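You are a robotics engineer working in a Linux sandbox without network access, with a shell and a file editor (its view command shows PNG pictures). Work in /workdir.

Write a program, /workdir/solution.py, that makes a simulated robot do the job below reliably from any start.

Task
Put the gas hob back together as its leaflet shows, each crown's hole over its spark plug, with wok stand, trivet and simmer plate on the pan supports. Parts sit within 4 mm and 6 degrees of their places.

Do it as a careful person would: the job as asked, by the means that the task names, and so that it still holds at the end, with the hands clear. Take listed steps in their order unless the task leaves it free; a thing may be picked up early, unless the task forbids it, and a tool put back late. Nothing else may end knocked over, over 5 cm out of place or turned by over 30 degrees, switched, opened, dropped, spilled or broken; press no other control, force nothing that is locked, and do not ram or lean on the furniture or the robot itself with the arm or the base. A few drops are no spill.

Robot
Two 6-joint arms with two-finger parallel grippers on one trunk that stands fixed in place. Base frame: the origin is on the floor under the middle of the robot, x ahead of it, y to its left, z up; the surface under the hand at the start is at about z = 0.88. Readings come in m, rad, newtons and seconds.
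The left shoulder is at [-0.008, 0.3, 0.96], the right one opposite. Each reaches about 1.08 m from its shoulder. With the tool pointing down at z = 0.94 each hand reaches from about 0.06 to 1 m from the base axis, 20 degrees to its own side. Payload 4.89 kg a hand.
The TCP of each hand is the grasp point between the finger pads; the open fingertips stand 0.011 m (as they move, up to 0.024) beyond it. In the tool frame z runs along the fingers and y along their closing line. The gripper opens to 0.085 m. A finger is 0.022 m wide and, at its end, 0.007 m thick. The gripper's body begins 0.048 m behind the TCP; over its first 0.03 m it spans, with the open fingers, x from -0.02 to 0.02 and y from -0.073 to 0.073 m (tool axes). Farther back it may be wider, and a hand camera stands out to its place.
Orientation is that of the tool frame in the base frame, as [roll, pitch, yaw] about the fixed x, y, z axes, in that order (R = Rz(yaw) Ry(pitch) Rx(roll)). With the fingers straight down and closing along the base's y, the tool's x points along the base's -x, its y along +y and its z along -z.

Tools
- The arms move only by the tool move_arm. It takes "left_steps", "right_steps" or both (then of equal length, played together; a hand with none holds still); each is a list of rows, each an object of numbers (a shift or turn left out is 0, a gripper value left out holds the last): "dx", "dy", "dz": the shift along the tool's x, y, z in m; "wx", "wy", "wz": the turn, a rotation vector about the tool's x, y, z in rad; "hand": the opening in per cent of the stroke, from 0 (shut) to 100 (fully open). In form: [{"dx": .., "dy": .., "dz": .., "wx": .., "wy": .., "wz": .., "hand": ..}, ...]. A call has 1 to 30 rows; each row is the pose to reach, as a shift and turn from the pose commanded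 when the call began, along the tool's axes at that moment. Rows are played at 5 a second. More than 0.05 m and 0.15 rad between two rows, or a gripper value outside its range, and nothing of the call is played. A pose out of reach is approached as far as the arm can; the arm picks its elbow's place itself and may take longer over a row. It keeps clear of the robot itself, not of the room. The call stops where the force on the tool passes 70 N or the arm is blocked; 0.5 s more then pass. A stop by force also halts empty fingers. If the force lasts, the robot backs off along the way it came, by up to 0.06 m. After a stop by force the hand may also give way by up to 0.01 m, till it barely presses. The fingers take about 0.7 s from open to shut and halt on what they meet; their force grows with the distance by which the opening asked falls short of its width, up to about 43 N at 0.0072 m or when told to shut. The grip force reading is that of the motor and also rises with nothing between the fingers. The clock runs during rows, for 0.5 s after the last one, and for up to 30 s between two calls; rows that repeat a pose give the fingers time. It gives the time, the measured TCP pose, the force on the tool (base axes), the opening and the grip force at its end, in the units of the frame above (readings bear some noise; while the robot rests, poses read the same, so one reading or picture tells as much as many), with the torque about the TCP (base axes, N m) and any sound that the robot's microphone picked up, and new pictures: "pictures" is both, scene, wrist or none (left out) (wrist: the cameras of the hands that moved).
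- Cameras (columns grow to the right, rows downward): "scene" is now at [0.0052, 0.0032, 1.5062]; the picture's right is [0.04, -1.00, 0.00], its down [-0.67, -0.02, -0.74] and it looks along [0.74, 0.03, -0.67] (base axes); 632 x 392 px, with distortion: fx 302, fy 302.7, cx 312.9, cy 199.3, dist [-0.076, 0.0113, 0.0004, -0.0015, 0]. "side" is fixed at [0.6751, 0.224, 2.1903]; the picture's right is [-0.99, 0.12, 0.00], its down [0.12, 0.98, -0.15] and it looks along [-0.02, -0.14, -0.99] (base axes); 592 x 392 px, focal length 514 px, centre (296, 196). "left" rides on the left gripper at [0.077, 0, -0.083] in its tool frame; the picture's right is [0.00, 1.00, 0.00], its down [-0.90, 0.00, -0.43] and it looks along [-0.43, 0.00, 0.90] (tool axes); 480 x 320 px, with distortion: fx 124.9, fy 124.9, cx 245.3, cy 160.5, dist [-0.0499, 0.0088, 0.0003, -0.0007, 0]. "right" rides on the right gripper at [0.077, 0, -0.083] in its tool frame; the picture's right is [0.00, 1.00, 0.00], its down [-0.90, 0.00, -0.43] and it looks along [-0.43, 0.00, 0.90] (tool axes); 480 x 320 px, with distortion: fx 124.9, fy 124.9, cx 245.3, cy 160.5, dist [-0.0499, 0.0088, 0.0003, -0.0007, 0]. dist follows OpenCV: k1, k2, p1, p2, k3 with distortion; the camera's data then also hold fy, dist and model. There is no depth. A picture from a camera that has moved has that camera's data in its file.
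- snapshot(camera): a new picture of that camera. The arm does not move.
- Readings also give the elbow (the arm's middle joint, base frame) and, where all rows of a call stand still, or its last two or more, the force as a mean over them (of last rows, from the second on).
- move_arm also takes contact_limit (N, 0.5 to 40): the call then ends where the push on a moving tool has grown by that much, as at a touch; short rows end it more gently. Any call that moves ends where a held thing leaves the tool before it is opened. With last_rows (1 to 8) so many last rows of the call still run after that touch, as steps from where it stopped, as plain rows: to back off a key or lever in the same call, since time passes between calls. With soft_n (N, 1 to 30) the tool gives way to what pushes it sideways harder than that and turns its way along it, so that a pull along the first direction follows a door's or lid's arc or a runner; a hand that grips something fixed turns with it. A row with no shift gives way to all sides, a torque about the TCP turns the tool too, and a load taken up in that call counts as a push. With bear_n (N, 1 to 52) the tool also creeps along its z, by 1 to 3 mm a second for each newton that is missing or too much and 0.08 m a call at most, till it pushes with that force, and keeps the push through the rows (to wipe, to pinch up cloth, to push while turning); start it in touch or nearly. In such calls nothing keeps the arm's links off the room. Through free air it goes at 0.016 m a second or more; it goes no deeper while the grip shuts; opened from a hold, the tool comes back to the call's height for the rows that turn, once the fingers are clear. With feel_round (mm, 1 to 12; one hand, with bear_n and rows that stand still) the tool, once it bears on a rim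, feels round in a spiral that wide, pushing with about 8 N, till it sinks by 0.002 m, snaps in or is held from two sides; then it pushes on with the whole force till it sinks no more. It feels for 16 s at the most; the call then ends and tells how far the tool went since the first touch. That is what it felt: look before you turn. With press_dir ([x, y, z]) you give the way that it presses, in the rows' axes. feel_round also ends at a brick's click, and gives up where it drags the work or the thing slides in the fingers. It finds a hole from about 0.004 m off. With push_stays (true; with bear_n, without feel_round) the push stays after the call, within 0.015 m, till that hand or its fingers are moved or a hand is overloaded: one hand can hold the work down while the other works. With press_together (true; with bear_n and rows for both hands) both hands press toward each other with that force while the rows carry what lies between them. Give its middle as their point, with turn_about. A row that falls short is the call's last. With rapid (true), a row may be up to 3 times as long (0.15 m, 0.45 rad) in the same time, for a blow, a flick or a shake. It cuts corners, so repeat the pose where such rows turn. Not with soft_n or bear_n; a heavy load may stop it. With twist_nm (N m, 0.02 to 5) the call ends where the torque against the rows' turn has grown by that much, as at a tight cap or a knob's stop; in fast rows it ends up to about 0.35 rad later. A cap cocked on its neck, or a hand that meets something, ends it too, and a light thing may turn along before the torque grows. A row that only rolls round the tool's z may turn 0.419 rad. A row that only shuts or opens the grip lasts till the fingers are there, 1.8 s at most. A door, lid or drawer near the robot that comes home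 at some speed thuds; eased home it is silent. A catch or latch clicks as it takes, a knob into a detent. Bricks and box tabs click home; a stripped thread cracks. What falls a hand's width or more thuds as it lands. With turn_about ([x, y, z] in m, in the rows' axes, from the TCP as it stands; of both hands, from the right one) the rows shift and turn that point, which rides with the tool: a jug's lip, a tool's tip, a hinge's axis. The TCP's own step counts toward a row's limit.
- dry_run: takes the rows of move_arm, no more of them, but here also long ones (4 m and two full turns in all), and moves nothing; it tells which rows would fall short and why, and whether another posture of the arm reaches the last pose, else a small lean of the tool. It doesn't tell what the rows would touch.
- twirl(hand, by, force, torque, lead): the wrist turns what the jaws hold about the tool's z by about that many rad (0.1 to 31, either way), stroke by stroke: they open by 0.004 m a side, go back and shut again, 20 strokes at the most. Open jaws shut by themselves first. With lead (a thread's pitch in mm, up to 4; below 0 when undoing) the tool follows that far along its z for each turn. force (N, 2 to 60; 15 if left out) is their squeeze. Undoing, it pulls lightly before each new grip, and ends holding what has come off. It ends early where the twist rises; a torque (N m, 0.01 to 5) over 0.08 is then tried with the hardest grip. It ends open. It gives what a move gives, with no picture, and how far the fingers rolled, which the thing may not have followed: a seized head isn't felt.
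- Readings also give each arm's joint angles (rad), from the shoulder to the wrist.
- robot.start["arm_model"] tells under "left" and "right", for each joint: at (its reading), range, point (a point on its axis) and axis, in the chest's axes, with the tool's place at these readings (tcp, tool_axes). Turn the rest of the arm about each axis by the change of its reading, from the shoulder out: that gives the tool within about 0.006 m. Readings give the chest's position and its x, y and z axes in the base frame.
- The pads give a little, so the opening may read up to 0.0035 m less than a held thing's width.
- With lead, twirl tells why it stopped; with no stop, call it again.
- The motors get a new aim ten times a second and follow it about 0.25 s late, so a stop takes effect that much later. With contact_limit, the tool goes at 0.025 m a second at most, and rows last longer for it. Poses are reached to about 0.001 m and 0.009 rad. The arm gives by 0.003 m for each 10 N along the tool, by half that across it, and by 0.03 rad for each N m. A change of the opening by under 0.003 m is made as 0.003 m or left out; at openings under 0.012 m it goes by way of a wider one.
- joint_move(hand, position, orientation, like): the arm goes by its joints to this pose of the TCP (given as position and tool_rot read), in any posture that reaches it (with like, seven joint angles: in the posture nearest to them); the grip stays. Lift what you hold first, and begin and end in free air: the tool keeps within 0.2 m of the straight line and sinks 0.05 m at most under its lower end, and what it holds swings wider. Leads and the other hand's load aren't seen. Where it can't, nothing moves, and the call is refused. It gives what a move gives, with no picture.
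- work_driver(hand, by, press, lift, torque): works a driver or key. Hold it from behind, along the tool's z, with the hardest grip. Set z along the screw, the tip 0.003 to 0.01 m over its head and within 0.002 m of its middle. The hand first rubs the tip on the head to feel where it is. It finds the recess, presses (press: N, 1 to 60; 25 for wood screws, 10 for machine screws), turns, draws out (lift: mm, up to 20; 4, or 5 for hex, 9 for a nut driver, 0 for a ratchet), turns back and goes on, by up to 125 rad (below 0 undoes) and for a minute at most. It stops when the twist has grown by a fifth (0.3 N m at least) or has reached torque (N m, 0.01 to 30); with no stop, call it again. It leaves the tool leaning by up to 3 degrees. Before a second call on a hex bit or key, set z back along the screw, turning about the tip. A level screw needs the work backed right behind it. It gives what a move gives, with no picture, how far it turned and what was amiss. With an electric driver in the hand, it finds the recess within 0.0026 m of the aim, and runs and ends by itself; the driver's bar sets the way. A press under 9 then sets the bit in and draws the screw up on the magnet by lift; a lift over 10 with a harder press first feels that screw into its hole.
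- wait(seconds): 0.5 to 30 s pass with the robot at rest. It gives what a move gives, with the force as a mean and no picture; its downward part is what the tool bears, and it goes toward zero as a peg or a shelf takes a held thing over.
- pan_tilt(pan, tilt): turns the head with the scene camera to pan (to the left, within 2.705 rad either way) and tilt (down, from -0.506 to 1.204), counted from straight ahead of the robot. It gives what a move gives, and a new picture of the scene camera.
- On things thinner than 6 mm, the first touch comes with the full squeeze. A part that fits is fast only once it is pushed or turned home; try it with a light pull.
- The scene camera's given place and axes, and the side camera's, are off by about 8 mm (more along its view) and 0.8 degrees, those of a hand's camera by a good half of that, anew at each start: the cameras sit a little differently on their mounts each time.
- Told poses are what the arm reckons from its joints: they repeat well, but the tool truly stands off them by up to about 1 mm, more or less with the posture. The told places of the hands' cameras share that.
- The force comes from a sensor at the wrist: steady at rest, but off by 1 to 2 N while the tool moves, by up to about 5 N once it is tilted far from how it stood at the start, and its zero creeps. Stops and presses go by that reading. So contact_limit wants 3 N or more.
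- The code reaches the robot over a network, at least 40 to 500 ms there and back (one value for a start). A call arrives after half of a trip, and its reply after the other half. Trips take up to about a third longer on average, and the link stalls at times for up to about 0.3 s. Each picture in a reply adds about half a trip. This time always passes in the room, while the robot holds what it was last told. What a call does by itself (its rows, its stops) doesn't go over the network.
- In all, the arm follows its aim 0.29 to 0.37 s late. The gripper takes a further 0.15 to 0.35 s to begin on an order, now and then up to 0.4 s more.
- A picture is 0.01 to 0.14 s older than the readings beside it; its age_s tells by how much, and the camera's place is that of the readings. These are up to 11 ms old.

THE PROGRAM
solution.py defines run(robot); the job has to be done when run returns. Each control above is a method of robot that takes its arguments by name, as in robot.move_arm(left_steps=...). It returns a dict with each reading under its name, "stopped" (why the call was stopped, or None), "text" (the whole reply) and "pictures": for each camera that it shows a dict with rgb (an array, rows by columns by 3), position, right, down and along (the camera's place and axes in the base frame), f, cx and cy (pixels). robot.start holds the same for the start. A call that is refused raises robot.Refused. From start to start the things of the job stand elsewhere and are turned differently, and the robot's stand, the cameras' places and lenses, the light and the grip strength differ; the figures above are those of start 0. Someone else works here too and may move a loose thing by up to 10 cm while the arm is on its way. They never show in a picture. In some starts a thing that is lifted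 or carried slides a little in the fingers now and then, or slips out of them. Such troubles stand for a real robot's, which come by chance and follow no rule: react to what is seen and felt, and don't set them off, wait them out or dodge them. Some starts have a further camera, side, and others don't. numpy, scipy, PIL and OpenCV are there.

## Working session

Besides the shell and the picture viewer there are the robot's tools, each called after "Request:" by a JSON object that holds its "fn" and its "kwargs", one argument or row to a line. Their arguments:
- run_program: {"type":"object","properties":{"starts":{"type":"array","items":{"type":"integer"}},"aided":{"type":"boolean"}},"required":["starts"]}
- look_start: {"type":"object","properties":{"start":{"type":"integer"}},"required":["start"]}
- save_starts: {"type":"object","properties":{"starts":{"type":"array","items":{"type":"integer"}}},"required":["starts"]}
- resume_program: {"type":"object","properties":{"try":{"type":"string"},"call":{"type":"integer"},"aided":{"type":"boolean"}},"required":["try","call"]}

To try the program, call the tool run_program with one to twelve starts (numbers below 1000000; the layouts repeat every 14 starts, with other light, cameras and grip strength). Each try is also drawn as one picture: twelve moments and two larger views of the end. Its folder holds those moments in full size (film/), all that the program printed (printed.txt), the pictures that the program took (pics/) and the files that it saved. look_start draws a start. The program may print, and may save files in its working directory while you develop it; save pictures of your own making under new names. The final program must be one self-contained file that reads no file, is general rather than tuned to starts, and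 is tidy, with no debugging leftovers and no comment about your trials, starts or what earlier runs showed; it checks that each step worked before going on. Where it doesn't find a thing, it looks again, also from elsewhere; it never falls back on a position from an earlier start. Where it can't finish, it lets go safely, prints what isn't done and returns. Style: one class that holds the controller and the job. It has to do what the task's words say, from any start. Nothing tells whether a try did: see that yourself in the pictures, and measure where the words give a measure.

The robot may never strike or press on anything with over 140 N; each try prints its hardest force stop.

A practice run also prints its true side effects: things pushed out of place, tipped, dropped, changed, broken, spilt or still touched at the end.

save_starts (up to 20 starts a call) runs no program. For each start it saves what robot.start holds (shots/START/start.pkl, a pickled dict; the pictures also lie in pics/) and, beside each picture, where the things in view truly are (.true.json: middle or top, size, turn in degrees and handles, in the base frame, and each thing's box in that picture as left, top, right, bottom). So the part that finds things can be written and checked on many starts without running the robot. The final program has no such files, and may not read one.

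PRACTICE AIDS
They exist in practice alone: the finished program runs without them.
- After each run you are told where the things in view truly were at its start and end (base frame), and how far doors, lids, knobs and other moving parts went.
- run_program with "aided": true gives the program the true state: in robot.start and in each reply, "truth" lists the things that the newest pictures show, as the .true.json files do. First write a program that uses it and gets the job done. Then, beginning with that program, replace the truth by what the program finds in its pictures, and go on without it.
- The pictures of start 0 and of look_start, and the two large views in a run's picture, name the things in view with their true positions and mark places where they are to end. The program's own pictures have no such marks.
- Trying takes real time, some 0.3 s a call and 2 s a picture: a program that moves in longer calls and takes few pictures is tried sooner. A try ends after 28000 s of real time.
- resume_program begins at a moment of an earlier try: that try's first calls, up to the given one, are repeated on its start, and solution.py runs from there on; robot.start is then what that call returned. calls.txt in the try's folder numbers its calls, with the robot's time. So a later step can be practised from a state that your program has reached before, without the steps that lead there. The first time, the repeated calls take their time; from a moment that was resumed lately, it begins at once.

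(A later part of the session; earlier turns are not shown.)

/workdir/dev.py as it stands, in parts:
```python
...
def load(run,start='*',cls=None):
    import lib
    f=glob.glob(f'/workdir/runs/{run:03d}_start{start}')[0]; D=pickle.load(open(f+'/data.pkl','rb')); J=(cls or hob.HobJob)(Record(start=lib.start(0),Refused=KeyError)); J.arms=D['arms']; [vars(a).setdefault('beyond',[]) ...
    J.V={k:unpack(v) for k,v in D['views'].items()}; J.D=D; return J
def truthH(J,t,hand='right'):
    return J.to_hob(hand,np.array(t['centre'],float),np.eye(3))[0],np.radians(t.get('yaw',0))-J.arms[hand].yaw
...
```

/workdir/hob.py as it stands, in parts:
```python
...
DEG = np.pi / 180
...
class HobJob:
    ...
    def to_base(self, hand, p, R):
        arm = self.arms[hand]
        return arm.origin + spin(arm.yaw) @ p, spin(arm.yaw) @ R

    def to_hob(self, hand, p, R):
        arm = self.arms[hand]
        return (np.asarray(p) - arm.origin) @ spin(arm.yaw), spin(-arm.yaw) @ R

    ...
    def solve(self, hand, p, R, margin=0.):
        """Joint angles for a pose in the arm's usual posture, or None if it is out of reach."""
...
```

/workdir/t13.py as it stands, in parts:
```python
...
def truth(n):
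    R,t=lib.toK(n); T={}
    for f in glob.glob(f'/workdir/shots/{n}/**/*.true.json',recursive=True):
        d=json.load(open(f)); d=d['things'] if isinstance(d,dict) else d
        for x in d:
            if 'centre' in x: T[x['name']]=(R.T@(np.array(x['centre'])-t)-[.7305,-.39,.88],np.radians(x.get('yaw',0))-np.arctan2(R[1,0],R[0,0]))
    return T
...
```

```bash
cd /workdir && cat devjob.py dropjob.py rep2.py ed.py build.py dev.py t13.py mock.py; nproc; free -g
```

```text
from dev import *
import inspect, traceback, warnings, time
warnings.simplefilter('ignore')
def f(v,k=1e3,d=1): return '('+' '.join(f'{x*k:.{d}f}' for x in v)+')'
class D(HobJob):
    def __init__(s,robot):
        super().__init__(robot); s.V={}; s.T={}; s.cur=None; s.L=open('log.txt','w',buffering=1); s.t0=time.time()
    def where(s):
        return '/'.join([x.function for x in inspect.stack(0) if x.filename.endswith('hob.py') and x.function not in('play','follow','move','fit_all','carry','run','<listcomp>','look_down','work','attempt','hover','carry_large_cap','fit_support')][::-1][-3:])
    def tr(s,name,hand=None):
        t={t['name']:t for t in s.reply.get('truth',[]) if 'size' in t}.get(tn(name))
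        if not t: return '-'
        c=s.K(t['centre']); y=t['yaw']-np.degrees(s.kyaw)
        return f"{f(c)} y{y:.0f} t{t['tilt']}"
    def K(s,c):
        if not hasattr(s,'kyaw'):
            import lib; s.n=int(os.getcwd().split('start')[-1])%14; s.KR,s.Kt=lib.toK(s.n); s.kyaw=np.arctan2(s.KR[1,0],s.KR[0,0])
        return s.KR.T@(np.array(c)-s.Kt)-[.7305,-.39,.88]
    def note(s,*a):
        txt=' '.join(f(x,1) if isinstance(x,np.ndarray) else f'{x:.2f}' if isinstance(x,(float,np.floating)) else str(x) for x in a)
        s.L.write(f"{s.reply['time']:.0f} ## {txt} | {s.tr(s.cur) if s.cur else ''}\n")
    def play(s,hand,poses,width=None,pressing=False,**o):
        r=super().play(hand,poses,width,pressing,**o); p,R=s.pose(hand)
        s.L.write(f"{s.reply['time']:.0f} {hand[0]} {s.where()} {f(p)} dz{(p[2]-poses[-1][0][2])*1e3:.1f} w{s.width(hand)*1e3:.1f} F{f(s.force(hand),1,0)} {s.tr(s.cur) if s.cur else ''} {'FEEL '+s.reply['text'].split(chr(10))[0][:90] if 'feel_round' in o else ''}{'TOUCH' if r and 'changed by' in r else r or ''}{' SHORT' if not r and np.linalg.norm(p-poses[-1][0])>.006 else ''}\n")
        return r
    def view(s,name):
        v=super().view(name); v.truth={t['name']:t for t in s.reply.get('truth',[]) if 'size' in t}; v.time=s.reply['time']; s.V[f"{len(s.V):03d} {s.cur} {s.where()}"]=pack(v); return v
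    def attempt(s,step,part):
        s.cur=part.name; s.note('CARRY',part.name,part.place*1e3 if part.place is not None else ''); r=super().attempt(step,part); s.dump(); return r
    def take(s,part,w):
        s.note('take',w.hand,'cost',w.cost*1e3,'lean',np.degrees(np.arccos(min(1,-w.axes[2,2]))),'seen',part.place*1e3,part.angle/DEG,'to',w.goal*1e3,w.turn/DEG); return super().take(part,w)
    def fit_glass(s,h,V):
        e=super().fit_glass(h,V); a=s.arms[h]; s.note('cal',h,len(V),e,s.K(a.origin)*1e3,(a.yaw-s.kyaw)/DEG); return e
    def dump(s):
        s.note('real',time.time()-s.t0,time.process_time()); pickle.dump(dict(arms=s.arms,views=s.V,heights=s.heights),open('data.pkl','wb'))
def go(robot,body,cls=D):
    J=cls(robot)
    try: body(J)
    except Exception: print(traceback.format_exc()[-700:])
    finally: J.dump()
def quick(J,hand):
    "skip the survey: places from the saved truth"
    import t13
    J.find_hob(); J.K([0,0,0]); O=t13.setup(J.n); J.heights=O.heights
    for k,P in J.parts.items(): P.place,P.angle=O.parts[k].place,O.parts[k].angle
    J.use(hand)
"test harness: lets parts go on purpose during the carry, to practise the recovery"
from devjob import *
class Proxy:
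    def __init__(s,r): s.r=r; s.cut=None; s.start=r.start; s.Refused=r.Refused
    def __getattr__(s,k): return getattr(s.r,k)
    def move_arm(s,**kw):
        if s.cut:
            k,w=s.cut; s.cut=None; key=[x for x in kw if x.endswith('_steps')][0]; rows=kw[key][:k+3]
            for r in rows[k:]: r['hand']=min(100,100*w/STROKE)
            kw={key:rows+rows[-1:]*2}
        return s.r.move_arm(**kw)
class X(D):
    def __init__(s,robot):
        super().__init__(Proxy(robot)); s.num=int(os.getcwd().split('start')[-1]); s.rng=np.random.default_rng(s.num); s.todrop=[]; s.drop=None; s.cheat=True
    def put(s,part,way,goal,turn):
        if goal is part.goal and part.name in s.todrop:
            s.todrop.remove(part.name); s.drop=s.rng.uniform(.04,.22 if part.name not in ACCESSORIES else .3)
        return super().put(part,way,goal,turn)
    def play(s,hand,poses,width=None,pressing=False,**o):
        if s.drop and s.held:
            P,w=s.held,s.way; d=[apart(p-R@w.axes.T@w.offset,P.goal) for p,R in poses]
            if min(d)<s.drop:
                k=int(np.argmax(np.array(d)<s.drop)); s.drop=None; s.robot.cut=(k,P.hold.release if P.hold.wedge else P.hold.width+.012)
                o.pop('pictures',0); r=super().play(hand,poses[:k+3],width,pressing,**o); s.fell=True; raise RuntimeError('TEST drop')
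        return super().play(hand,poses,width,pressing,**o)
    def holds(s,hand,part):
        if getattr(s,'fell',0): s.fell=False; return False
        return super().holds(hand,part)
    def search_astray(s,part,views,middle):
        r=super().search_astray(part,views,middle); t=views[0].truth.get(tn(part.name))
        s.H=getattr(s,'H',[]); s.H.append(dict(name=part.name,keys=[k for k in s.V][-len(views):],middle=middle,truth=t,state={k:(p.place,p.done) for k,p in s.parts.items()},sup=[x.done for x in s.supports])); pickle.dump(s.H,open('hunts.pkl','wb'))
        if t and s.cheat:
            c=truthH(s,t,views[0].hand)[0]; e=r[1]+r[2]@[0,0,part.height/2]-c
            if np.linalg.norm(e)>(.009 if 'simmer' not in part.name else .02) and 'simmer' not in part.name:
                m=Record(**DIM_SHAPES.get(part.name,SHAPES[part.name])); a=np.radians(t['tilt'])*part.radius
                sc,q=max((s.fit_astray(m,views,np.r_[c-[0,0,part.height/2],a*np.cos(b),a*np.sin(b),0]) for b in np.arange(6)*1.047),key=lambda x:x[0])
                s.note('WRONG',r[0],e*1e3); r=1,q[:3],rot(q[3:]*[1,1,0]/part.radius),q[5]
        return r
    def until(s,names):
        for step,thing in iter(s.next_step,None):
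            if all(x.done for x in (*s.parts.values(),*s.supports) if x.name in names) and not any(p.shaken and step==s.inspect for p in s.parts.values()): break
            s.attempt(step,thing)
def body(J):
    sc=(J.num//14)%3; quick(J,'right' if J.num%14 in (9,12) or sc==2 else 'left')
    if sc==0: J.todrop=list(CROWNS); J.until(CROWNS)
    if sc==1: J.todrop=list(CAPS); J.until({**CAPS,**LARGE_CAP})
    if sc==2:
        for k in {**CROWNS,**CAPS,**LARGE_CAP}: J.parts[k].done=True
        J.todrop=list(ACCESSORIES); J.until(ACCESSORIES)
"compact log: rep2.py RUN START [t0 t1] [all]"
import sys,re
L=open(f'/workdir/runs/{int(sys.argv[1]):03d}_start{sys.argv[2]}/log.txt').read().splitlines()
a,b=(int(sys.argv[3]),int(sys.argv[4])) if len(sys.argv)>4 else (0,1e9); last=None
for l in L:
    if not a<=int(l.split()[0])<=b or '## real' in l: continue
    if 'all' in sys.argv or '##' in l and '## take' not in l and '## cal' not in l:
        l=re.sub(r'(\d)\.\d(?=[ )])',r'\1',l.replace('## ','')) if 'all' not in sys.argv else l.replace('## ','')
        l=re.sub(r'; the commanded pose.*?one| \((right|left) hand\)','',l); print(l[:170])
def sub(f,a,b,n=1):
    f='/workdir/'+f; s=open(f).read(); assert s.count(a)>=1,(f,a); open(f,'w').write(s.replace(a,b) if n==0 else s.replace(a,b,n))
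import glob
s=''.join(open(f).read() for f in sorted(glob.glob('/workdir/src/?_*.py')))
open('/workdir/hob.py','w').write(s)
import sys; sys.path.insert(0,'/workdir')
import pickle, numpy as np, copy, hob, glob, cv2
from hob import *
from lib import save
import os
for _f in "abc":
    if os.getcwd()=="/workdir" and os.path.exists(f"v/{_f}.png"): os.remove(f"v/{_f}.png")
np.set_printoptions(precision=4,suppress=True,linewidth=170)
def pack(v):
    d=dict(vars(v)); d['rgb']=v.rgb.astype(np.uint8); d['free']=v.free>0; d.pop('gray'); d.pop('tone',0); d.pop('dim',0); return d
def unpack(d):
    v=Record(**d); v.rgb=v.rgb.astype(np.float32); v.gray=v.rgb.mean(2); v.free=v.free.astype(np.float32); v.dim=np.sqrt(cv2.GaussianBlur(v.gray,(0,0),.6)/255); v.tone=(v.rgb/(.9*np.percentile(v.rgb,90,axis=(0,1)))).min(2).astype(np.float32); return v
def load(run,start='*',cls=None):
    import lib
    f=glob.glob(f'/workdir/runs/{run:03d}_start{start}')[0]; D=pickle.load(open(f+'/data.pkl','rb')); J=(cls or hob.HobJob)(Record(start=lib.start(0),Refused=KeyError)); J.arms=D['arms']; [vars(a).setdefault('beyond',[]) for a in J.arms.values()]; J.start=int(f.split('start')[-1])
    J.V={k:unpack(v) for k,v in D['views'].items()}; J.D=D; return J
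def truthH(J,t,hand='right'):
    return J.to_hob(hand,np.array(t['centre'],float),np.eye(3))[0],np.radians(t.get('yaw',0))-J.arms[hand].yaw
TN={'wok ring':'wok burner ring','wok cap':'wok centre cap','trivet':'brass trivet','left support':'left pan support','right support':'right pan support'}
def tn(n): return TN.get(n) or (n.replace(' ',' burner ') if 'crown' in n or n.endswith('cap') else n)
"plans on all layouts with truth places"
from mock import *
import json,time,sys
def truth(n):
    R,t=lib.toK(n); T={}
    for f in glob.glob(f'/workdir/shots/{n}/**/*.true.json',recursive=True):
        d=json.load(open(f)); d=d['things'] if isinstance(d,dict) else d
        for x in d:
            if 'centre' in x: T[x['name']]=(R.T@(np.array(x['centre'])-t)-[.7305,-.39,.88],np.radians(x.get('yaw',0))-np.arctan2(R[1,0],R[0,0]))
    return T
H0=load(34,14).D['heights']
def setup(n,cls=HobJob):
    J=cls(Bot(n)); frame(J,n); T=truth(n); J.hand='right' if n in(9,12) else 'left'; J.heights=H0.copy()
    for a in J.arms.values(): a.calibrated=True
    for k,P in J.parts.items():
        c,y=T[tn(k)]
        if 'simmer' in k: y=y-134*DEG; c=c-.0125*toward(y)
        P.place,P.angle=at(c,0),y; J.heights[apart(J.table,c)<P.radius+.02]=0
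    J.heights[(J.heights<.04)&(J.table[...,0]<-.17)]=0
    return J
if __name__=='__main__':
  for n in map(int,sys.argv[1:]):
    J=setup(n); t0=time.time(); out=[]
    for names in(CROWNS,CAPS,ACCESSORIES):
        parts=[J.parts[k] for k in names]
        for it in range(8):
            ready=[p for p in parts if not p.done and (not p.after or J.parts[p.after].done)]
            if not ready: break
            P,w=min(((p,J.plan(p)) for p in ready),key=lambda x:x[1].cost)
            if not w.hand: out.append('FAIL '+str([p.name for p in ready])); break
            J.hand=w.hand; P.done=w.goal is P.goal; P.place=w.goal; P.angle+=w.turn; P.stops+=1
            out.append(f"{P.name[0]}{P.name.split()[-1][:2]}:{w.hand[0]}{int(np.degrees(np.arccos(min(1,-w.axes[2,2])))+.5)}/{w.cost*1e3:.1f}"+('' if P.done else f'->{w.goal[0]:.2f},{w.goal[1]:.2f}'))
    print(n,int(time.time()-t0),' '.join(out))
"""kinematic stand-in: checks reach, row limits, link heights"""
from dev import *
import lib
class Bot:
    class Refused(Exception): pass
    def __init__(s,n): s.start=lib.start(n%14); s.r=dict(s.start); s.J=HobJob(s); s.n=0; s.t=0; s.low=9; s.log=[]
    def move_arm(s,**kw):
        h='left' if 'left_steps' in kw else 'right'; J=s.J; J.reply=s.r; p0,R0=J.pose(h); rows=kw[h+'_steps']; assert 1<=len(rows)<=30
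        pp,Rp=p0,R0; s.r=r=dict(s.r); q0=J.joints(h)
        for x in rows:
            p=p0+R0@[x.get(k,0) for k in('dx','dy','dz')]; R=R0@rot([x.get(k,0) for k in('wx','wy','wz')])
            assert np.linalg.norm(p-pp)<.0501 and np.linalg.norm(rotvec(Rp.T@R))<.1501,('row',np.linalg.norm(p-pp),np.linalg.norm(rotvec(Rp.T@R)))
            q=J.solve(h,p,R)
            if q is None: print('  UNREACH',h,p,R[:,2]); q=q0
            if abs(q-q0).max()>.6: print('  JUMP',h,p,q-q0)
            q0=q; pp,Rp=p,R; s.log.append((h,p,R,q))
            if 'hand' in x: r[h+'_grip_width']=x['hand']*.00085
        pb,Rb=J.to_base(h,p,R); r[h+'_position']=pb; r[h+'_tool_rot']=Rotation.from_matrix(Rb).as_euler('xyz'); r[h+'_joint angles']=np.insert(q,2,0)
        r['stopped']=None; s.n+=1; s.t+=len(rows)*.2+.8; r['time']=s.t; return r
def frame(J,n):
    R,t=lib.toK(n)
    for a in J.arms.values(): a.origin=R@[.7305,-.39,.88]+t; a.yaw=np.arctan2(R[1,0],R[0,0])
2
               total        used        free      shared  buff/cache   available
Mem:               3           0           3           0           0           3
Swap:              0           0           0
```

View /workdir/start0/pics/000_scene.png

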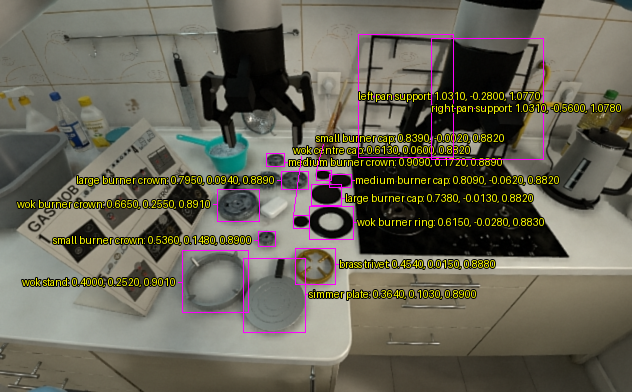

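```bash
cd /workdir && python rep2.py 42 74 550 590 all; ls runs/042_start74 runs/042_start74/film; cat t46.py; grep -n -E "^ *[0-9]+" runs/042_start74/calls.txt | awk '{ if ($0 ~ /5[56][0-9]\.|57[0-9]\./) print substr($0,1,160)}' | head
```

```text
554 r put/travel (-30.9 -167.7 96.1) dz0.5 w8.5 F(-0 -1 -2) (-75.5 -162.0 74.0) y-90 t1 
555 r put (-31.5 -169.2 93.5) dz-0.1 w8.5 F(0 -1 -2) (-76.5 -163.0 71.0) y-90 t0 
558 r put/touch (-31.0 -169.1 75.1) dz7.5 w8.5 F(0 -1 -2) (-76.5 -163.0 53.0) y-90 t0 TOUCH
560 r put/grip (-31.0 -169.2 75.1) dz0.0 w23.9 F(0 -1 0) (-75.5 -163.0 53.0) y-90 t1 
562 r put/slip_off (-31.7 -169.3 100.2) dz0.1 w23.9 F(0 -1 -0) (-75.5 -163.0 53.0) y-90 t1 
565 r inspect/look_at/travel (-76.8 -85.4 96.7) dz-0.3 w84.9 F(1 -1 -0) (-75.5 -163.0 53.0) y-90 t1 
565 check trivet 0.42 (0.5 -0.8) 0.00 | (-75.5 -163.0 53.0) y-90 t1
565 CARRY simmer plate (-355.0 495.0 0.0) | (-366.5 493.0 10.0) y-38 t0
573 r measure/look_at/travel (-423.4 533.2 77.9) dz-0.1 w84.9 F(1 -1 -0) (-366.5 493.0 10.0) y-38 t0 
579 r approach/travel (-432.6 505.6 92.5) dz0.2 w66.0 F(0 -0 0) (-366.5 493.0 10.0) y-38 t0 
583 r approach/travel (-441.0 483.7 49.8) dz-0.2 w66.0 F(1 -0 0) (-366.5 493.0 10.0) y-38 t0 
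583 take right cost 0.09 lean 0.00 seen (-354.5 494.5 0.0) 186.57 to (123.6 -162.0 45.0) -50.57 | (-366.5 493.0 10.0) y-38 t0
584 r take (-441.3 484.9 35.7) dz0.7 w66.0 F(0 -1 1) (-366.5 493.0 10.0) y-38 t0 
586 r take/descend/touch (-440.0 485.2 32.8) dz0.0 w66.0 F(0 -1 1) (-366.5 493.0 10.0) y-38 t0 
588 r take/grip (-440.2 485.2 32.8) dz0.0 w54.7 F(1 -1 0) (-365.5 493.0 10.0) y-38 t0 
590 r take (-441.0 484.8 52.9) dz0.1 w54.7 F(1 -1 -2) (-366.5 492.0 29.0) y-38 t0 
runs/042_start74:
calls.txt
data.pkl
film
film.png
hunts.pkl
log.txt
pics
printed.txt
solution.py

runs/042_start74/film:
00_0s.png
01_24s.png
02_47s.png
03_82s.png
04_112s.png
05_149s.png
06_194s.png
07_244s.png
08_307s.png
09_407s.png
10_505s.png
11_611s.png
from t13 import *
J=setup(4); J.note=print; J.reply=J.robot.r; h='right'
for s in J.supports: s.done=True
for k in('wok stand','trivet'): J.parts[k].place=J.parts[k].goal
J.move(h,np.array([-.077,-.085,.097]),down(90*DEG)); J.robot.log=[]
J.travel(h,np.array([-.423,.533,.078]),down(150*DEG),STROKE,clear=.06)
print([tuple(np.round(x[1]*1e3).astype(int).tolist()) for x in J.robot.log])
182:182 553.6 s move_arm
183:183 554.9 s move_arm
184:184 558.0 s move_arm
185:185 560.0 s move_arm
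186:186 562.4 s move_arm
187:187 565.0 s move_arm
188:188 572.7 s move_arm
189:189 578.7 s move_arm
```

```bash
cd /workdir && cat > t47.py <<'E'
from dev import *
J=load(42,74)
for k,v in J.V.items():
    if 480<v.time<620:
        o=[]
        for n in('wok stand','left pan support','right pan support'):
            t=v.truth.get(n)
            if t: c,y=truthH(J,t); o.append(f"{n[:5]} {np.round(c*1e3)} {np.degrees(y):.0f} t{t['tilt']}")
        p,R=J.to_hob('right',*v.pose)
        print(k[:30],int(v.time),np.round(p*1e3),int(np.degrees(np.arctan2(-R[1,0],-R[0,0]))),o)
E
python t47.py; sed -n 186,190p runs/042_start74/calls.txt | cut -c1-300
```

```text
038 wok stand locate/measure/l 487 [-369.  665.  119.] 164 ['wok s [-295.  645.   20.] -88 t0', 'left  [ 24. 120.  28.] -91 t0', 'right [  24. -162.   26.] -90 t1']
039 wok stand approach 498 [-366.  652.   85.] -95 ['wok s [-295.  645.   20.] -88 t0', 'left  [ 24. 120.  28.] -91 t0', 'right [  24. -162.   26.] -90 t1']
040 wok stand put 513 [-144.  180.   98.] -98 ['wok s [-73. 170.  84.] -90 t2', 'left  [ 24. 120.  28.] -91 t0', 'right [  24. -162.   26.] -90 t1']
041 wok stand inspect/look_at 524 [-94.  94. 165.] -105 ['wok s [-74. 171.  66.] -91 t0', 'left  [ 24. 120.  28.] -91 t0', 'right [  24. -162.   26.] -90 t1']
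042 trivet locate/measure/look 531 [-245.  316.   53.] -75 ['wok s [-74. 171.  66.] -91 t0', 'left  [ 24. 120.  28.] -91 t0', 'right [  24. -162.   26.] -90 t1']
043 trivet approach 539 [-221.  406.   59.] 109 ['wok s [-74. 171.  66.] -91 t0', 'left  [ 24. 120.  28.] -91 t0', 'right [  24. -162.   26.] -90 t1']
044 trivet put 553 [ -31. -168.   96.] 82 ['wok s [-74. 171.  66.] -91 t0', 'left  [ 24. 120.  28.] -91 t0', 'right [  24. -162.   26.] -90 t1']
045 trivet inspect/look_at 565 [-77. -85.  97.] 89 ['wok s [-74. 171.  66.] -91 t0', 'left  [ 24. 120.  28.] -91 t0', 'right [  24. -162.   26.] -90 t1']
046 simmer plate locate/measur 572 [-423.  533.   78.] 150 ['wok s [-92. 222.  68.] -111 t4', 'left  [ 13. 164.  28.] -101 t1', 'right [  24. -162.   26.] -90 t1']
047 simmer plate approach 583 [-441.  484.   50.] -83 ['wok s [-92. 222.  68.] -111 t4', 'left  [ 13. 164.  28.] -101 t1', 'right [  24. -162.   26.] -90 t1']
048 simmer plate put 599 [  60. -103.   94.] -134 ['wok s [-92. 222.  68.] -111 t4', 'left  [ 13. 164.  28.] -101 t1', 'right [  24. -162.   26.] -90 t1']
049 simmer plate inspect/look_ 610 [  69. -217.  123.] -134 ['wok s [-92. 222.  68.] -111 t4', 'left  [ 13. 164.  28.] -101 t1', 'right [  24. -162.   26.] -90 t1']
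186 562.4 s move_arm
187 565.0 s move_arm
188 572.7 s move_arm
189 578.7 s move_arm
190 583.0 s move_arm
```

```bash
cd /workdir && for s in 64 45 82 58; do echo == $s; grep -n -E "SHORT|blocked|out of reach" runs/042_start$s/log.txt | cut -c1-170 | head -6; done; grep -B6 -m1 SHORT runs/042_start64/log.txt | cut -c1-190;  grep -B6 -m1 SHORT runs/042_start82/log.txt | cut -c1-190
```

```text
== 64
70:204 r take (73.8 484.8 25.0) dz21.7 w86.4 F(-5 -4 35) (77.5 485.0 9.0) y-163 t0  SHORT
71:208 r take (74.9 485.2 24.7) dz21.4 w86.4 F(-1 -3 35) (78.5 485.0 9.0) y-163 t0  SHORT
259:632 r put/travel (-163.9 76.5 68.1) dz1.5 w53.3 F(-0 1 -1) (-163.5 76.0 53.0) y-90 t7  SHORT
== 45
264:652 l rescue/approach/travel (-245.6 479.1 178.2) dz175.4 w57.3 F(2 -1 -2) (-235.5 480.0 10.0) y-11 t180 stopped in row 13 (left hand): the arm was blocked (hand on s
265:652 ## TROUBLE stopped in row 13 (left hand): the arm was blocked (hand on something outside); the commanded pose is now the measured one | (-235.5 480.0 10.0) y-11 t
322:785 l rescue/approach/travel (-239.1 475.7 170.5) dz169.7 w57.3 F(1 -2 -1) (-235.5 480.0 10.0) y-11 t180 stopped in row 7 (left hand): the arm was blocked; the comman
323:785 ## TROUBLE stopped in row 7 (left hand): the arm was blocked; the commanded pose is now the measured one | (-235.5 480.0 10.0) y-11 t180
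== 82
24:65 r lower_support (-159.8 110.4 43.4) dz-6.5 w10.4 F(-3 1 -7) (38.0 111.8 41.0) y-89 t4  SHORT
52:132 r lower_support (-158.6 -143.5 44.3) dz-5.6 w10.4 F(0 -1 -8) (38.7 -174.6 39.0) y-90 t4  SHORT
156:380 r locate/hunt/travel (-269.3 53.7 99.0) dz-1.0 w85.1 F(-0 -0 -1) (-214.5 16.4 19.0) y-55 t13  SHORT
163:390 r locate/hunt/travel (-271.7 64.2 111.7) dz-10.3 w85.1 F(-1 0 -1) (-214.5 16.4 19.0) y-55 t13  SHORT
170:399 r locate/hunt/travel (-266.7 46.4 115.6) dz15.4 w85.1 F(-0 0 -1) (-214.5 16.4 19.0) y-55 t13  SHORT
177:408 r locate/hunt/travel (-277.6 48.2 118.8) dz-4.2 w85.1 F(-1 0 -1) (-214.5 16.4 19.0) y-55 t13  SHORT
== 58
101:290 l take (62.5 486.3 25.9) dz22.6 w86.3 F(-7 0 44) (63.5 483.0 9.0) y-153 t0  SHORT
102:293 l take (64.1 486.6 25.0) dz21.7 w86.6 F(-0 -0 42) (65.5 483.0 9.0) y-154 t0  SHORT
119:340 r take (-222.5 531.3 25.4) dz22.1 w86.6 F(-6 -8 40) (-223.5 536.0 9.0) y-157 t0  SHORT
120:344 r take (-220.8 533.7 24.7) dz21.4 w87.0 F(1 2 39) (-222.5 538.0 9.0) y-157 t0  SHORT
397:916 ## TROUBLE a pose is out of reach of the right arm | (125.5 150.0 30.0) y-96 t0
414:945 ## TROUBLE a pose is out of reach of the right arm | (125.5 150.0 30.0) y-96 t0
186 ## real 212.51 28.86 | (-77.5 -162.0 17.0) y-16 t0
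186 ## CARRY large crown (77.5 485.0 0.0) | (77.5 485.0 9.0) y-162 t0
196 r measure/look_at/travel (2.1 505.5 53.2) dz1.2 w85.1 F(0 0 0) (77.5 485.0 9.0) y-162 t0 
200 r approach/travel (73.7 484.5 48.5) dz0.8 w85.1 F(0 -1 0) (77.5 485.0 9.0) y-162 t0 
200 ## take right cost 0.55 lean 10.00 seen (77.2 484.7 0.0) 198.00 to (123.6 -162.0 11.0) 141.00 | (77.5 485.0 9.0) y-162 t0
201 r take (73.7 484.7 32.4) dz-0.3 w85.1 F(0 -0 0) (77.5 485.0 9.0) y-162 t0 
204 r take (73.8 484.8 25.0) dz21.7 w86.4 F(-5 -4 35) (77.5 485.0 9.0) y-163 t0  SHORT
48 r lower_support/look (199.8 109.0 400.6) dz0.6 w40.5 F(3 -4 0) (301.7 111.1 197.0) y-89 t104 
48 ## leaning 0.62 (335.3 112.5 391.0) 14.18 | (301.7 111.1 197.0) y-89 t104
50 r lower_support (288.6 104.1 397.3) dz0.5 w40.5 F(3 -4 0) (301.7 111.1 197.0) y-89 t104 
53 r lower_support/touch (327.8 111.1 391.6) dz-0.4 w40.5 F(3 -4 1) (301.7 111.1 197.0) y-89 t104 
55 r lower_support/grip (328.0 111.0 391.4) dz-0.6 w11.2 F(3 -4 1) (301.7 111.1 197.0) y-89 t104 
60 r lower_support (-24.8 114.2 319.6) dz-4.7 w13.7 F(5 -3 -8) (106.6 106.9 177.0) y-92 t52 
65 r lower_support (-159.8 110.4 43.4) dz-6.5 w10.4 F(-3 1 -7) (38.0 111.8 41.0) y-89 t4  SHORT
```

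```bash
cd /workdir && sed -n 255,266p runs/042_start64/log.txt | cut -c1-190; sed -n 150,158p runs/042_start82/log.txt | cut -c1-190; cat > t47.py <<'E'
from dev import *
J=load(42,82)
a=J.arms['right']; print(a.origin,a.yaw/DEG,a.points,a.limits,a.beyond[:3])
for p,R in a.beyond[:4]:
    b=a.beyond; a.beyond=[]; print(J.to_base('right',p,R)[0],J.solve('right',p,R)); a.beyond=b
E
python t47.py
```

```text
621 r take/touch (-205.0 465.9 18.2) dz3.8 w60.5 F(0 1 1) (-204.5 466.0 6.0) y-90 t7 TOUCH
623 r take (-205.0 465.7 20.5) dz0.3 w60.5 F(0 0 0) (-204.5 466.0 6.0) y-90 t7 
625 r take/grip (-205.0 465.7 20.6) dz0.4 w53.3 F(0 1 0) (-204.5 466.0 6.0) y-90 t7 
627 r take (-205.1 465.6 40.1) dz-0.5 w53.3 F(1 0 -1) (-204.5 466.0 25.0) y-90 t7 
632 r put/travel (-163.9 76.5 68.1) dz1.5 w53.3 F(-0 1 -1) (-163.5 76.0 53.0) y-90 t7  SHORT
632 ## TROUBLE the right arm fell short | (-163.5 76.0 53.0) y-90 t7
634 r recover/rise (-164.0 77.1 87.8) dz-0.3 w53.3 F(1 1 -0) (-163.5 77.0 73.0) y-90 t7 
638 r recover/put/travel (-202.8 466.2 40.5) dz-0.1 w53.3 F(0 0 -0) (-202.5 466.0 26.0) y-90 t7 
639 r recover/put (-205.0 466.1 38.2) dz-0.4 w53.3 F(0 0 -0) (-204.5 466.0 24.0) y-90 t7 
642 r recover/put/touch (-204.8 466.2 20.1) dz7.5 w53.3 F(0 0 1) (-204.5 466.0 6.0) y-90 t7 TOUCH
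644 r recover/put/grip (-204.7 466.1 20.2) dz0.1 w59.6 F(1 0 0) (-204.5 466.0 6.0) y-90 t7 
647 r recover/put/slip_off (-205.0 465.9 44.8) dz-0.3 w59.6 F(1 0 -0) (-204.5 466.0 6.0) y-90 t7 
370 ## TROUBLE TEST drop | (-214.5 16.4 19.0) y-55 t13
371 r recover (-148.3 -42.9 99.1) dz0.0 w27.9 F(-0 1 -1) (-214.5 16.4 19.0) y-55 t13 
374 r recover/slip_off (-148.2 -42.7 129.7) dz0.6 w27.9 F(-0 0 -1) (-214.5 16.4 19.0) y-55 t13 
374 ## real 410.86 38.65 | (-214.5 16.4 19.0) y-55 t13
374 ## CARRY trivet (-205.7 -6.5 5.0) | (-214.5 16.4 19.0) y-55 t13
377 r hunt/look_at/travel (-225.0 67.9 96.9) dz-0.1 w85.1 F(-0 -0 -0) (-214.5 16.4 19.0) y-55 t13 
380 r locate/hunt/travel (-269.3 53.7 99.0) dz-1.0 w85.1 F(-0 -0 -1) (-214.5 16.4 19.0) y-55 t13  SHORT
380 ## TROUBLE the right arm fell short | (-214.5 16.4 19.0) y-55 t13
381 r recover (-269.1 53.7 99.0) dz0.0 w85.1 F(-0 -0 -1) (-214.5 16.4 19.0) y-55 t13 
[ 0.4178 -0.6863  0.8808] -44.9965376635073 [[ 0.06   -0.42    0.96  ]
 [ 0.1093 -0.2911  0.96  ]
 [-0.0908 -0.3548  1.352 ]
 [ 0.2503 -0.4852  1.4943]
 [ 0.2957 -0.3666  1.4943]
 [ 0.389  -0.4028  1.3944]] [[-2.9671  2.9671]
 [-1.6581  1.9548]
 [ 0.0349  2.8623]
 [-1.1519  4.7648]
 [-2.9671  2.9671]
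 [-3.0543  3.0543]] [(array([-0.3003,  0.0433,  0.1   ]), array([[ 0.2572, -0.9664, -0.    ],
       [-0.9664, -0.2572, -0.    ],
       [ 0.    ,  0.    , -1.    ]])), (array([-0.3066,  0.0609,  0.122 ]), array([[ 0.2484, -0.9664, -0.0666],
       [-0.9334, -0.2572,  0.2501],
       [-0.2588, -0.    , -0.9659]])), (array([-0.3117,  0.0172,  0.1002]), array([[ 0.5022, -0.8648, -0.    ],
       [-0.8648, -0.5022, -0.    ],
       [ 0.    ,  0.    , -1.    ]]))]
[ 0.2361 -0.4434  0.9808] [-0.9862 -1.0623  2.49    1.4277  1.5708 -2.0315]
[ 0.2441 -0.4264  1.0028] [-1.3335 -1.1095  2.4051  1.104   1.3912 -2.3962]
[ 0.2095 -0.4537  0.981 ] [-1.2868 -1.223   2.4876  1.2647  1.571  -2.5981]
[ 0.2144 -0.4369  1.0038] [-1.5172 -1.1321  2.3869  1.0053  1.4908 -2.8376]
```

```bash
cd /workdir && for r in runs/042_start* runs/039_start* runs/040_start*; do echo $r; awk '/## take/{t=$0; getline a; getline b; getline c; getline d; if (b ~ /dz(1[5-9]|2[0-9])/) print substr(t,1,75) "\n    " b "\n    " c "\n    " d}' $r/log.txt | sed -E 's/ SHORT//; s/ take / /' | cut -c1-120 | awk 'NR%4!=2' ; done 2>/dev/null | head -90
```

```text
runs/042_start42
272 ## right cost 0.53 lean 10.00 seen (64.4 483.0 0.0) 207.00 to (123
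    281 r (63.2 485.1 24.1) dz20.8 w86.8 F(1 -0 33) (66.5 484.0 9.0) y-153 t0 
    285 r (61.2 484.3 44.1) dz0.0 w86.8 F(0 0 -1) (64.5 484.0 29.0) y-153 t2 
313 ## right cost 0.32 lean 10.00 seen (88.2 45.2 6.5) 294.00 to (-205
    322 r rescue/take (86.9 43.4 30.9) dz21.2 w86.8 F(0 1 38) (90.5 45.0 15.0) y-66 t0 
    326 r rescue/take (84.7 43.1 51.0) dz0.1 w86.8 F(0 0 -1) (88.5 45.0 35.0) y-66 t0 
622 ## right cost 0.38 lean 10.00 seen (-201.2 506.5 0.0) 291.93 to (1
    630 r (-194.9 511.0 25.0) dz21.7 w86.8 F(1 2 44) - 
    634 r (-197.7 507.4 44.7) dz-0.3 w85.1 F(0 0 -0) - 
832 ## right cost 0.38 lean 10.00 seen (-201.7 506.0 0.0) 292.50 to (1
    840 r (-196.0 509.9 24.4) dz21.1 w87.2 F(-1 0 43) - 
    844 r (-198.6 507.4 43.8) dz-0.6 w87.2 F(0 0 -1) - 
runs/042_start45
runs/042_start57
193 ## right cost 1.04 lean 16.00 seen (64.1 482.9 0.0) 207.00 to (123
    201 r (60.4 484.9 23.6) dz19.4 w86.8 F(-0 0 32) (67.5 485.0 9.0) y-151 t0 
    204 r (59.6 483.5 42.8) dz-0.8 w86.3 F(-0 0 -1) (66.5 483.0 28.0) y-150 t1 
234 ## right cost 0.30 lean 10.00 seen (39.8 343.7 5.2) 0.00 to (-220.
    242 r rescue/take (42.3 340.8 29.9) dz21.4 w86.3 F(2 1 36) (42.5 345.0 14.0) y-110 t0 
    246 r rescue/take (39.4 340.0 50.0) dz0.1 w86.3 F(-0 -1 -1) (39.5 345.0 34.0) y-110 t0 
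273 ## right cost 0.45 lean 10.00 seen (-221.8 512.7 0.0) 250.50 to (1
    281 r (-216.0 513.4 24.8) dz21.5 w87.2 F(1 3 39) (-220.5 516.0 9.0) y-110 t0 
    285 r (-218.4 511.3 45.3) dz0.5 w86.8 F(-0 0 -2) (-222.5 513.0 29.0) y-109 t1 
runs/042_start58
286 ## left cost 2.30 lean 10.00 seen (64.0 483.5 0.0) 207.57 to (-220
    293 l (64.1 486.6 25.0) dz21.7 w86.6 F(-0 -0 42) (65.5 483.0 9.0) y-154 t0 
    297 l (62.0 485.8 44.4) dz-0.6 w86.6 F(-0 -0 -1) (63.5 483.0 28.0) y-154 t0 
336 ## right cost 0.54 lean 10.00 seen (-224.1 535.5 0.0) 203.07 to (1
    344 r (-220.8 533.7 24.7) dz21.4 w87.0 F(1 2 39) (-222.5 538.0 9.0) y-157 t0 
    347 r (-222.9 531.9 43.6) dz-1.1 w87.0 F(0 0 -1) (-224.5 536.0 28.0) y-157 t1 
runs/042_start64
200 ## right cost 0.55 lean 10.00 seen (77.2 484.7 0.0) 198.00 to (123
    208 r (74.9 485.2 24.7) dz21.4 w86.4 F(-1 -3 35) (78.5 485.0 9.0) y-163 t0 
    211 r (73.0 485.2 44.0) dz-0.7 w86.4 F(1 0 -1) (76.5 485.0 28.0) y-163 t0 
runs/042_start65
187 ## right cost 0.54 lean 10.00 seen (69.2 483.2 0.0) 203.07 to (123
    194 r (72.2 480.5 26.2) dz22.9 w86.5 F(-1 0 44) (69.1 485.2 10.0) y203 t2 
    198 r (70.7 479.5 46.0) dz-0.2 w85.1 F(0 0 -0) (68.4 484.5 9.0) y203 t0 
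223 ## right cost 0.54 lean 10.00 seen (69.0 483.4 0.0) 203.07 to (123
    231 r (71.6 480.5 26.3) dz23.0 w86.5 F(-1 -2 44) (69.1 485.2 10.0) y203 t2 
    234 r (70.8 479.6 46.3) dz0.0 w85.1 F(1 1 0) (68.4 484.5 9.0) y203 t0 
258 ## right cost 0.54 lean 10.00 seen (68.7 483.3 0.0) 202.50 to (123
    266 r (71.2 480.7 26.4) dz23.1 w86.5 F(-2 -0 44) (69.1 485.2 10.0) y203 t2 
    269 r (70.0 480.2 46.4) dz0.0 w85.1 F(1 0 0) (68.4 484.5 9.0) y203 t0 
294 ## right cost 0.54 lean 10.00 seen (68.4 484.1 0.0) 203.07 to (123
    301 r (70.8 482.0 26.6) dz23.3 w86.5 F(-2 -1 44) (68.4 485.9 10.0) y202 t2 
    305 r (69.1 480.9 46.7) dz0.1 w85.1 F(1 0 0) (67.7 485.2 9.0) y202 t0 
329 ## right cost 0.54 lean 10.00 seen (68.3 484.0 0.0) 202.50 to (123
    337 r (70.9 481.8 26.3) dz23.0 w86.5 F(-1 -1 44) (68.4 485.9 10.0) y203 t2 
    340 r (69.5 481.1 46.3) dz0.0 w85.1 F(0 0 -0) (67.7 485.2 9.0) y203 t0 
364 ## right cost 0.54 lean 10.00 seen (68.0 484.5 0.0) 202.50 to (123
    372 r (70.7 482.2 25.4) dz22.1 w86.8 F(0 2 41) (69.1 486.6 9.0) y203 t0 
    376 r (69.2 480.5 45.2) dz-0.2 w86.8 F(1 0 -1) (67.7 485.2 29.0) y203 t1 
runs/042_start74
runs/042_start75
runs/042_start82
runs/039_start0
208 ## right cost 0.53 lean 10.00 seen (64.3 483.0 0.0) 207.00 to (123
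    216 r (61.7 484.6 25.2) dz21.9 w86.4 F(-1 -3 36) (65.5 484.0 9.0) y-153 t0 
    220 r (61.3 483.9 45.0) dz-0.2 w86.4 F(-0 0 -2) (64.5 483.0 29.0) y-153 t0 
runs/039_start2
345 ## left cost 2.30 lean 10.00 seen (64.0 483.6 0.0) 207.00 to (-220
    354 l (63.9 487.4 25.2) dz21.9 w87.2 F(1 -1 42) (65.5 483.0 9.0) y-154 t0 
    357 l (62.0 487.4 45.2) dz0.0 w86.8 F(0 -0 -0) (64.5 483.0 29.0) y-154 t0 
392 ## right cost 0.54 lean 10.00 seen (-219.8 535.3 0.0) 202.50 to (1
    400 r (-217.0 533.2 24.4) dz21.1 w86.8 F(-1 -2 38) (-220.5 537.0 11.0) y-158 t6 
    403 r (-218.3 532.2 44.2) dz-0.2 w85.1 F(1 -1 1) (-220.5 536.0 9.0) y-158 t0 
414 ## right cost 0.54 lean 10.00 seen (-220.6 536.4 0.0) 201.35 to (1
    422 r (-218.2 534.6 24.9) dz21.6 w86.8 F(-0 2 39) (-220.5 539.0 9.0) y-158 t0 
    426 r (-219.5 532.3 44.4) dz-0.5 w86.8 F(1 -1 -1) (-221.5 536.0 28.0) y-158 t1 
runs/039_start3
276 ## left cost 2.30 lean 10.00 seen (64.3 483.4 0.0) 207.00 to (-220
    284 l (68.5 479.2 24.1) dz20.8 w87.1 F(0 1 40) (65.5 483.0 9.0) y-154 t0 
    287 l (66.2 480.0 43.9) dz-0.2 w87.1 F(1 0 0) (63.5 484.0 29.0) y-153 t1 
321 ## right cost 0.53 lean 10.00 seen (-218.5 528.5 0.0) 204.93 to (1
    328 r (-215.5 526.4 25.3) dz22.0 w86.8 F(-1 -1 43) (-216.5 530.0 9.0) y-155 t0 
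    332 r (-217.2 525.0 44.9) dz-0.4 w86.8 F(-1 -0 -1) (-218.5 529.0 29.0) y-155 t1 
runs/039_start9
208 ## right cost 0.54 lean 10.00 seen (68.7 484.0 0.0) 203.07 to (123
    216 r (70.7 481.3 26.1) dz22.8 w86.5 F(-2 -1 44) (69.1 485.2 10.0) y203 t2 
    219 r (69.4 480.6 46.0) dz-0.1 w85.1 F(0 -0 -0) (68.4 485.9 9.0) y203 t0 
289 ## right cost 0.54 lean 10.00 seen (67.5 484.9 0.0) 203.07 to (123
    297 r (70.4 483.0 25.3) dz22.0 w86.8 F(-1 1 41) (69.8 487.3 9.0) y203 t0 
    301 r (68.4 481.8 45.6) dz0.3 w86.8 F(0 -0 -1) (67.7 485.2 29.0) y203 t1 
runs/040_start0
runs/040_start3
runs/040_start8
runs/040_start9
```

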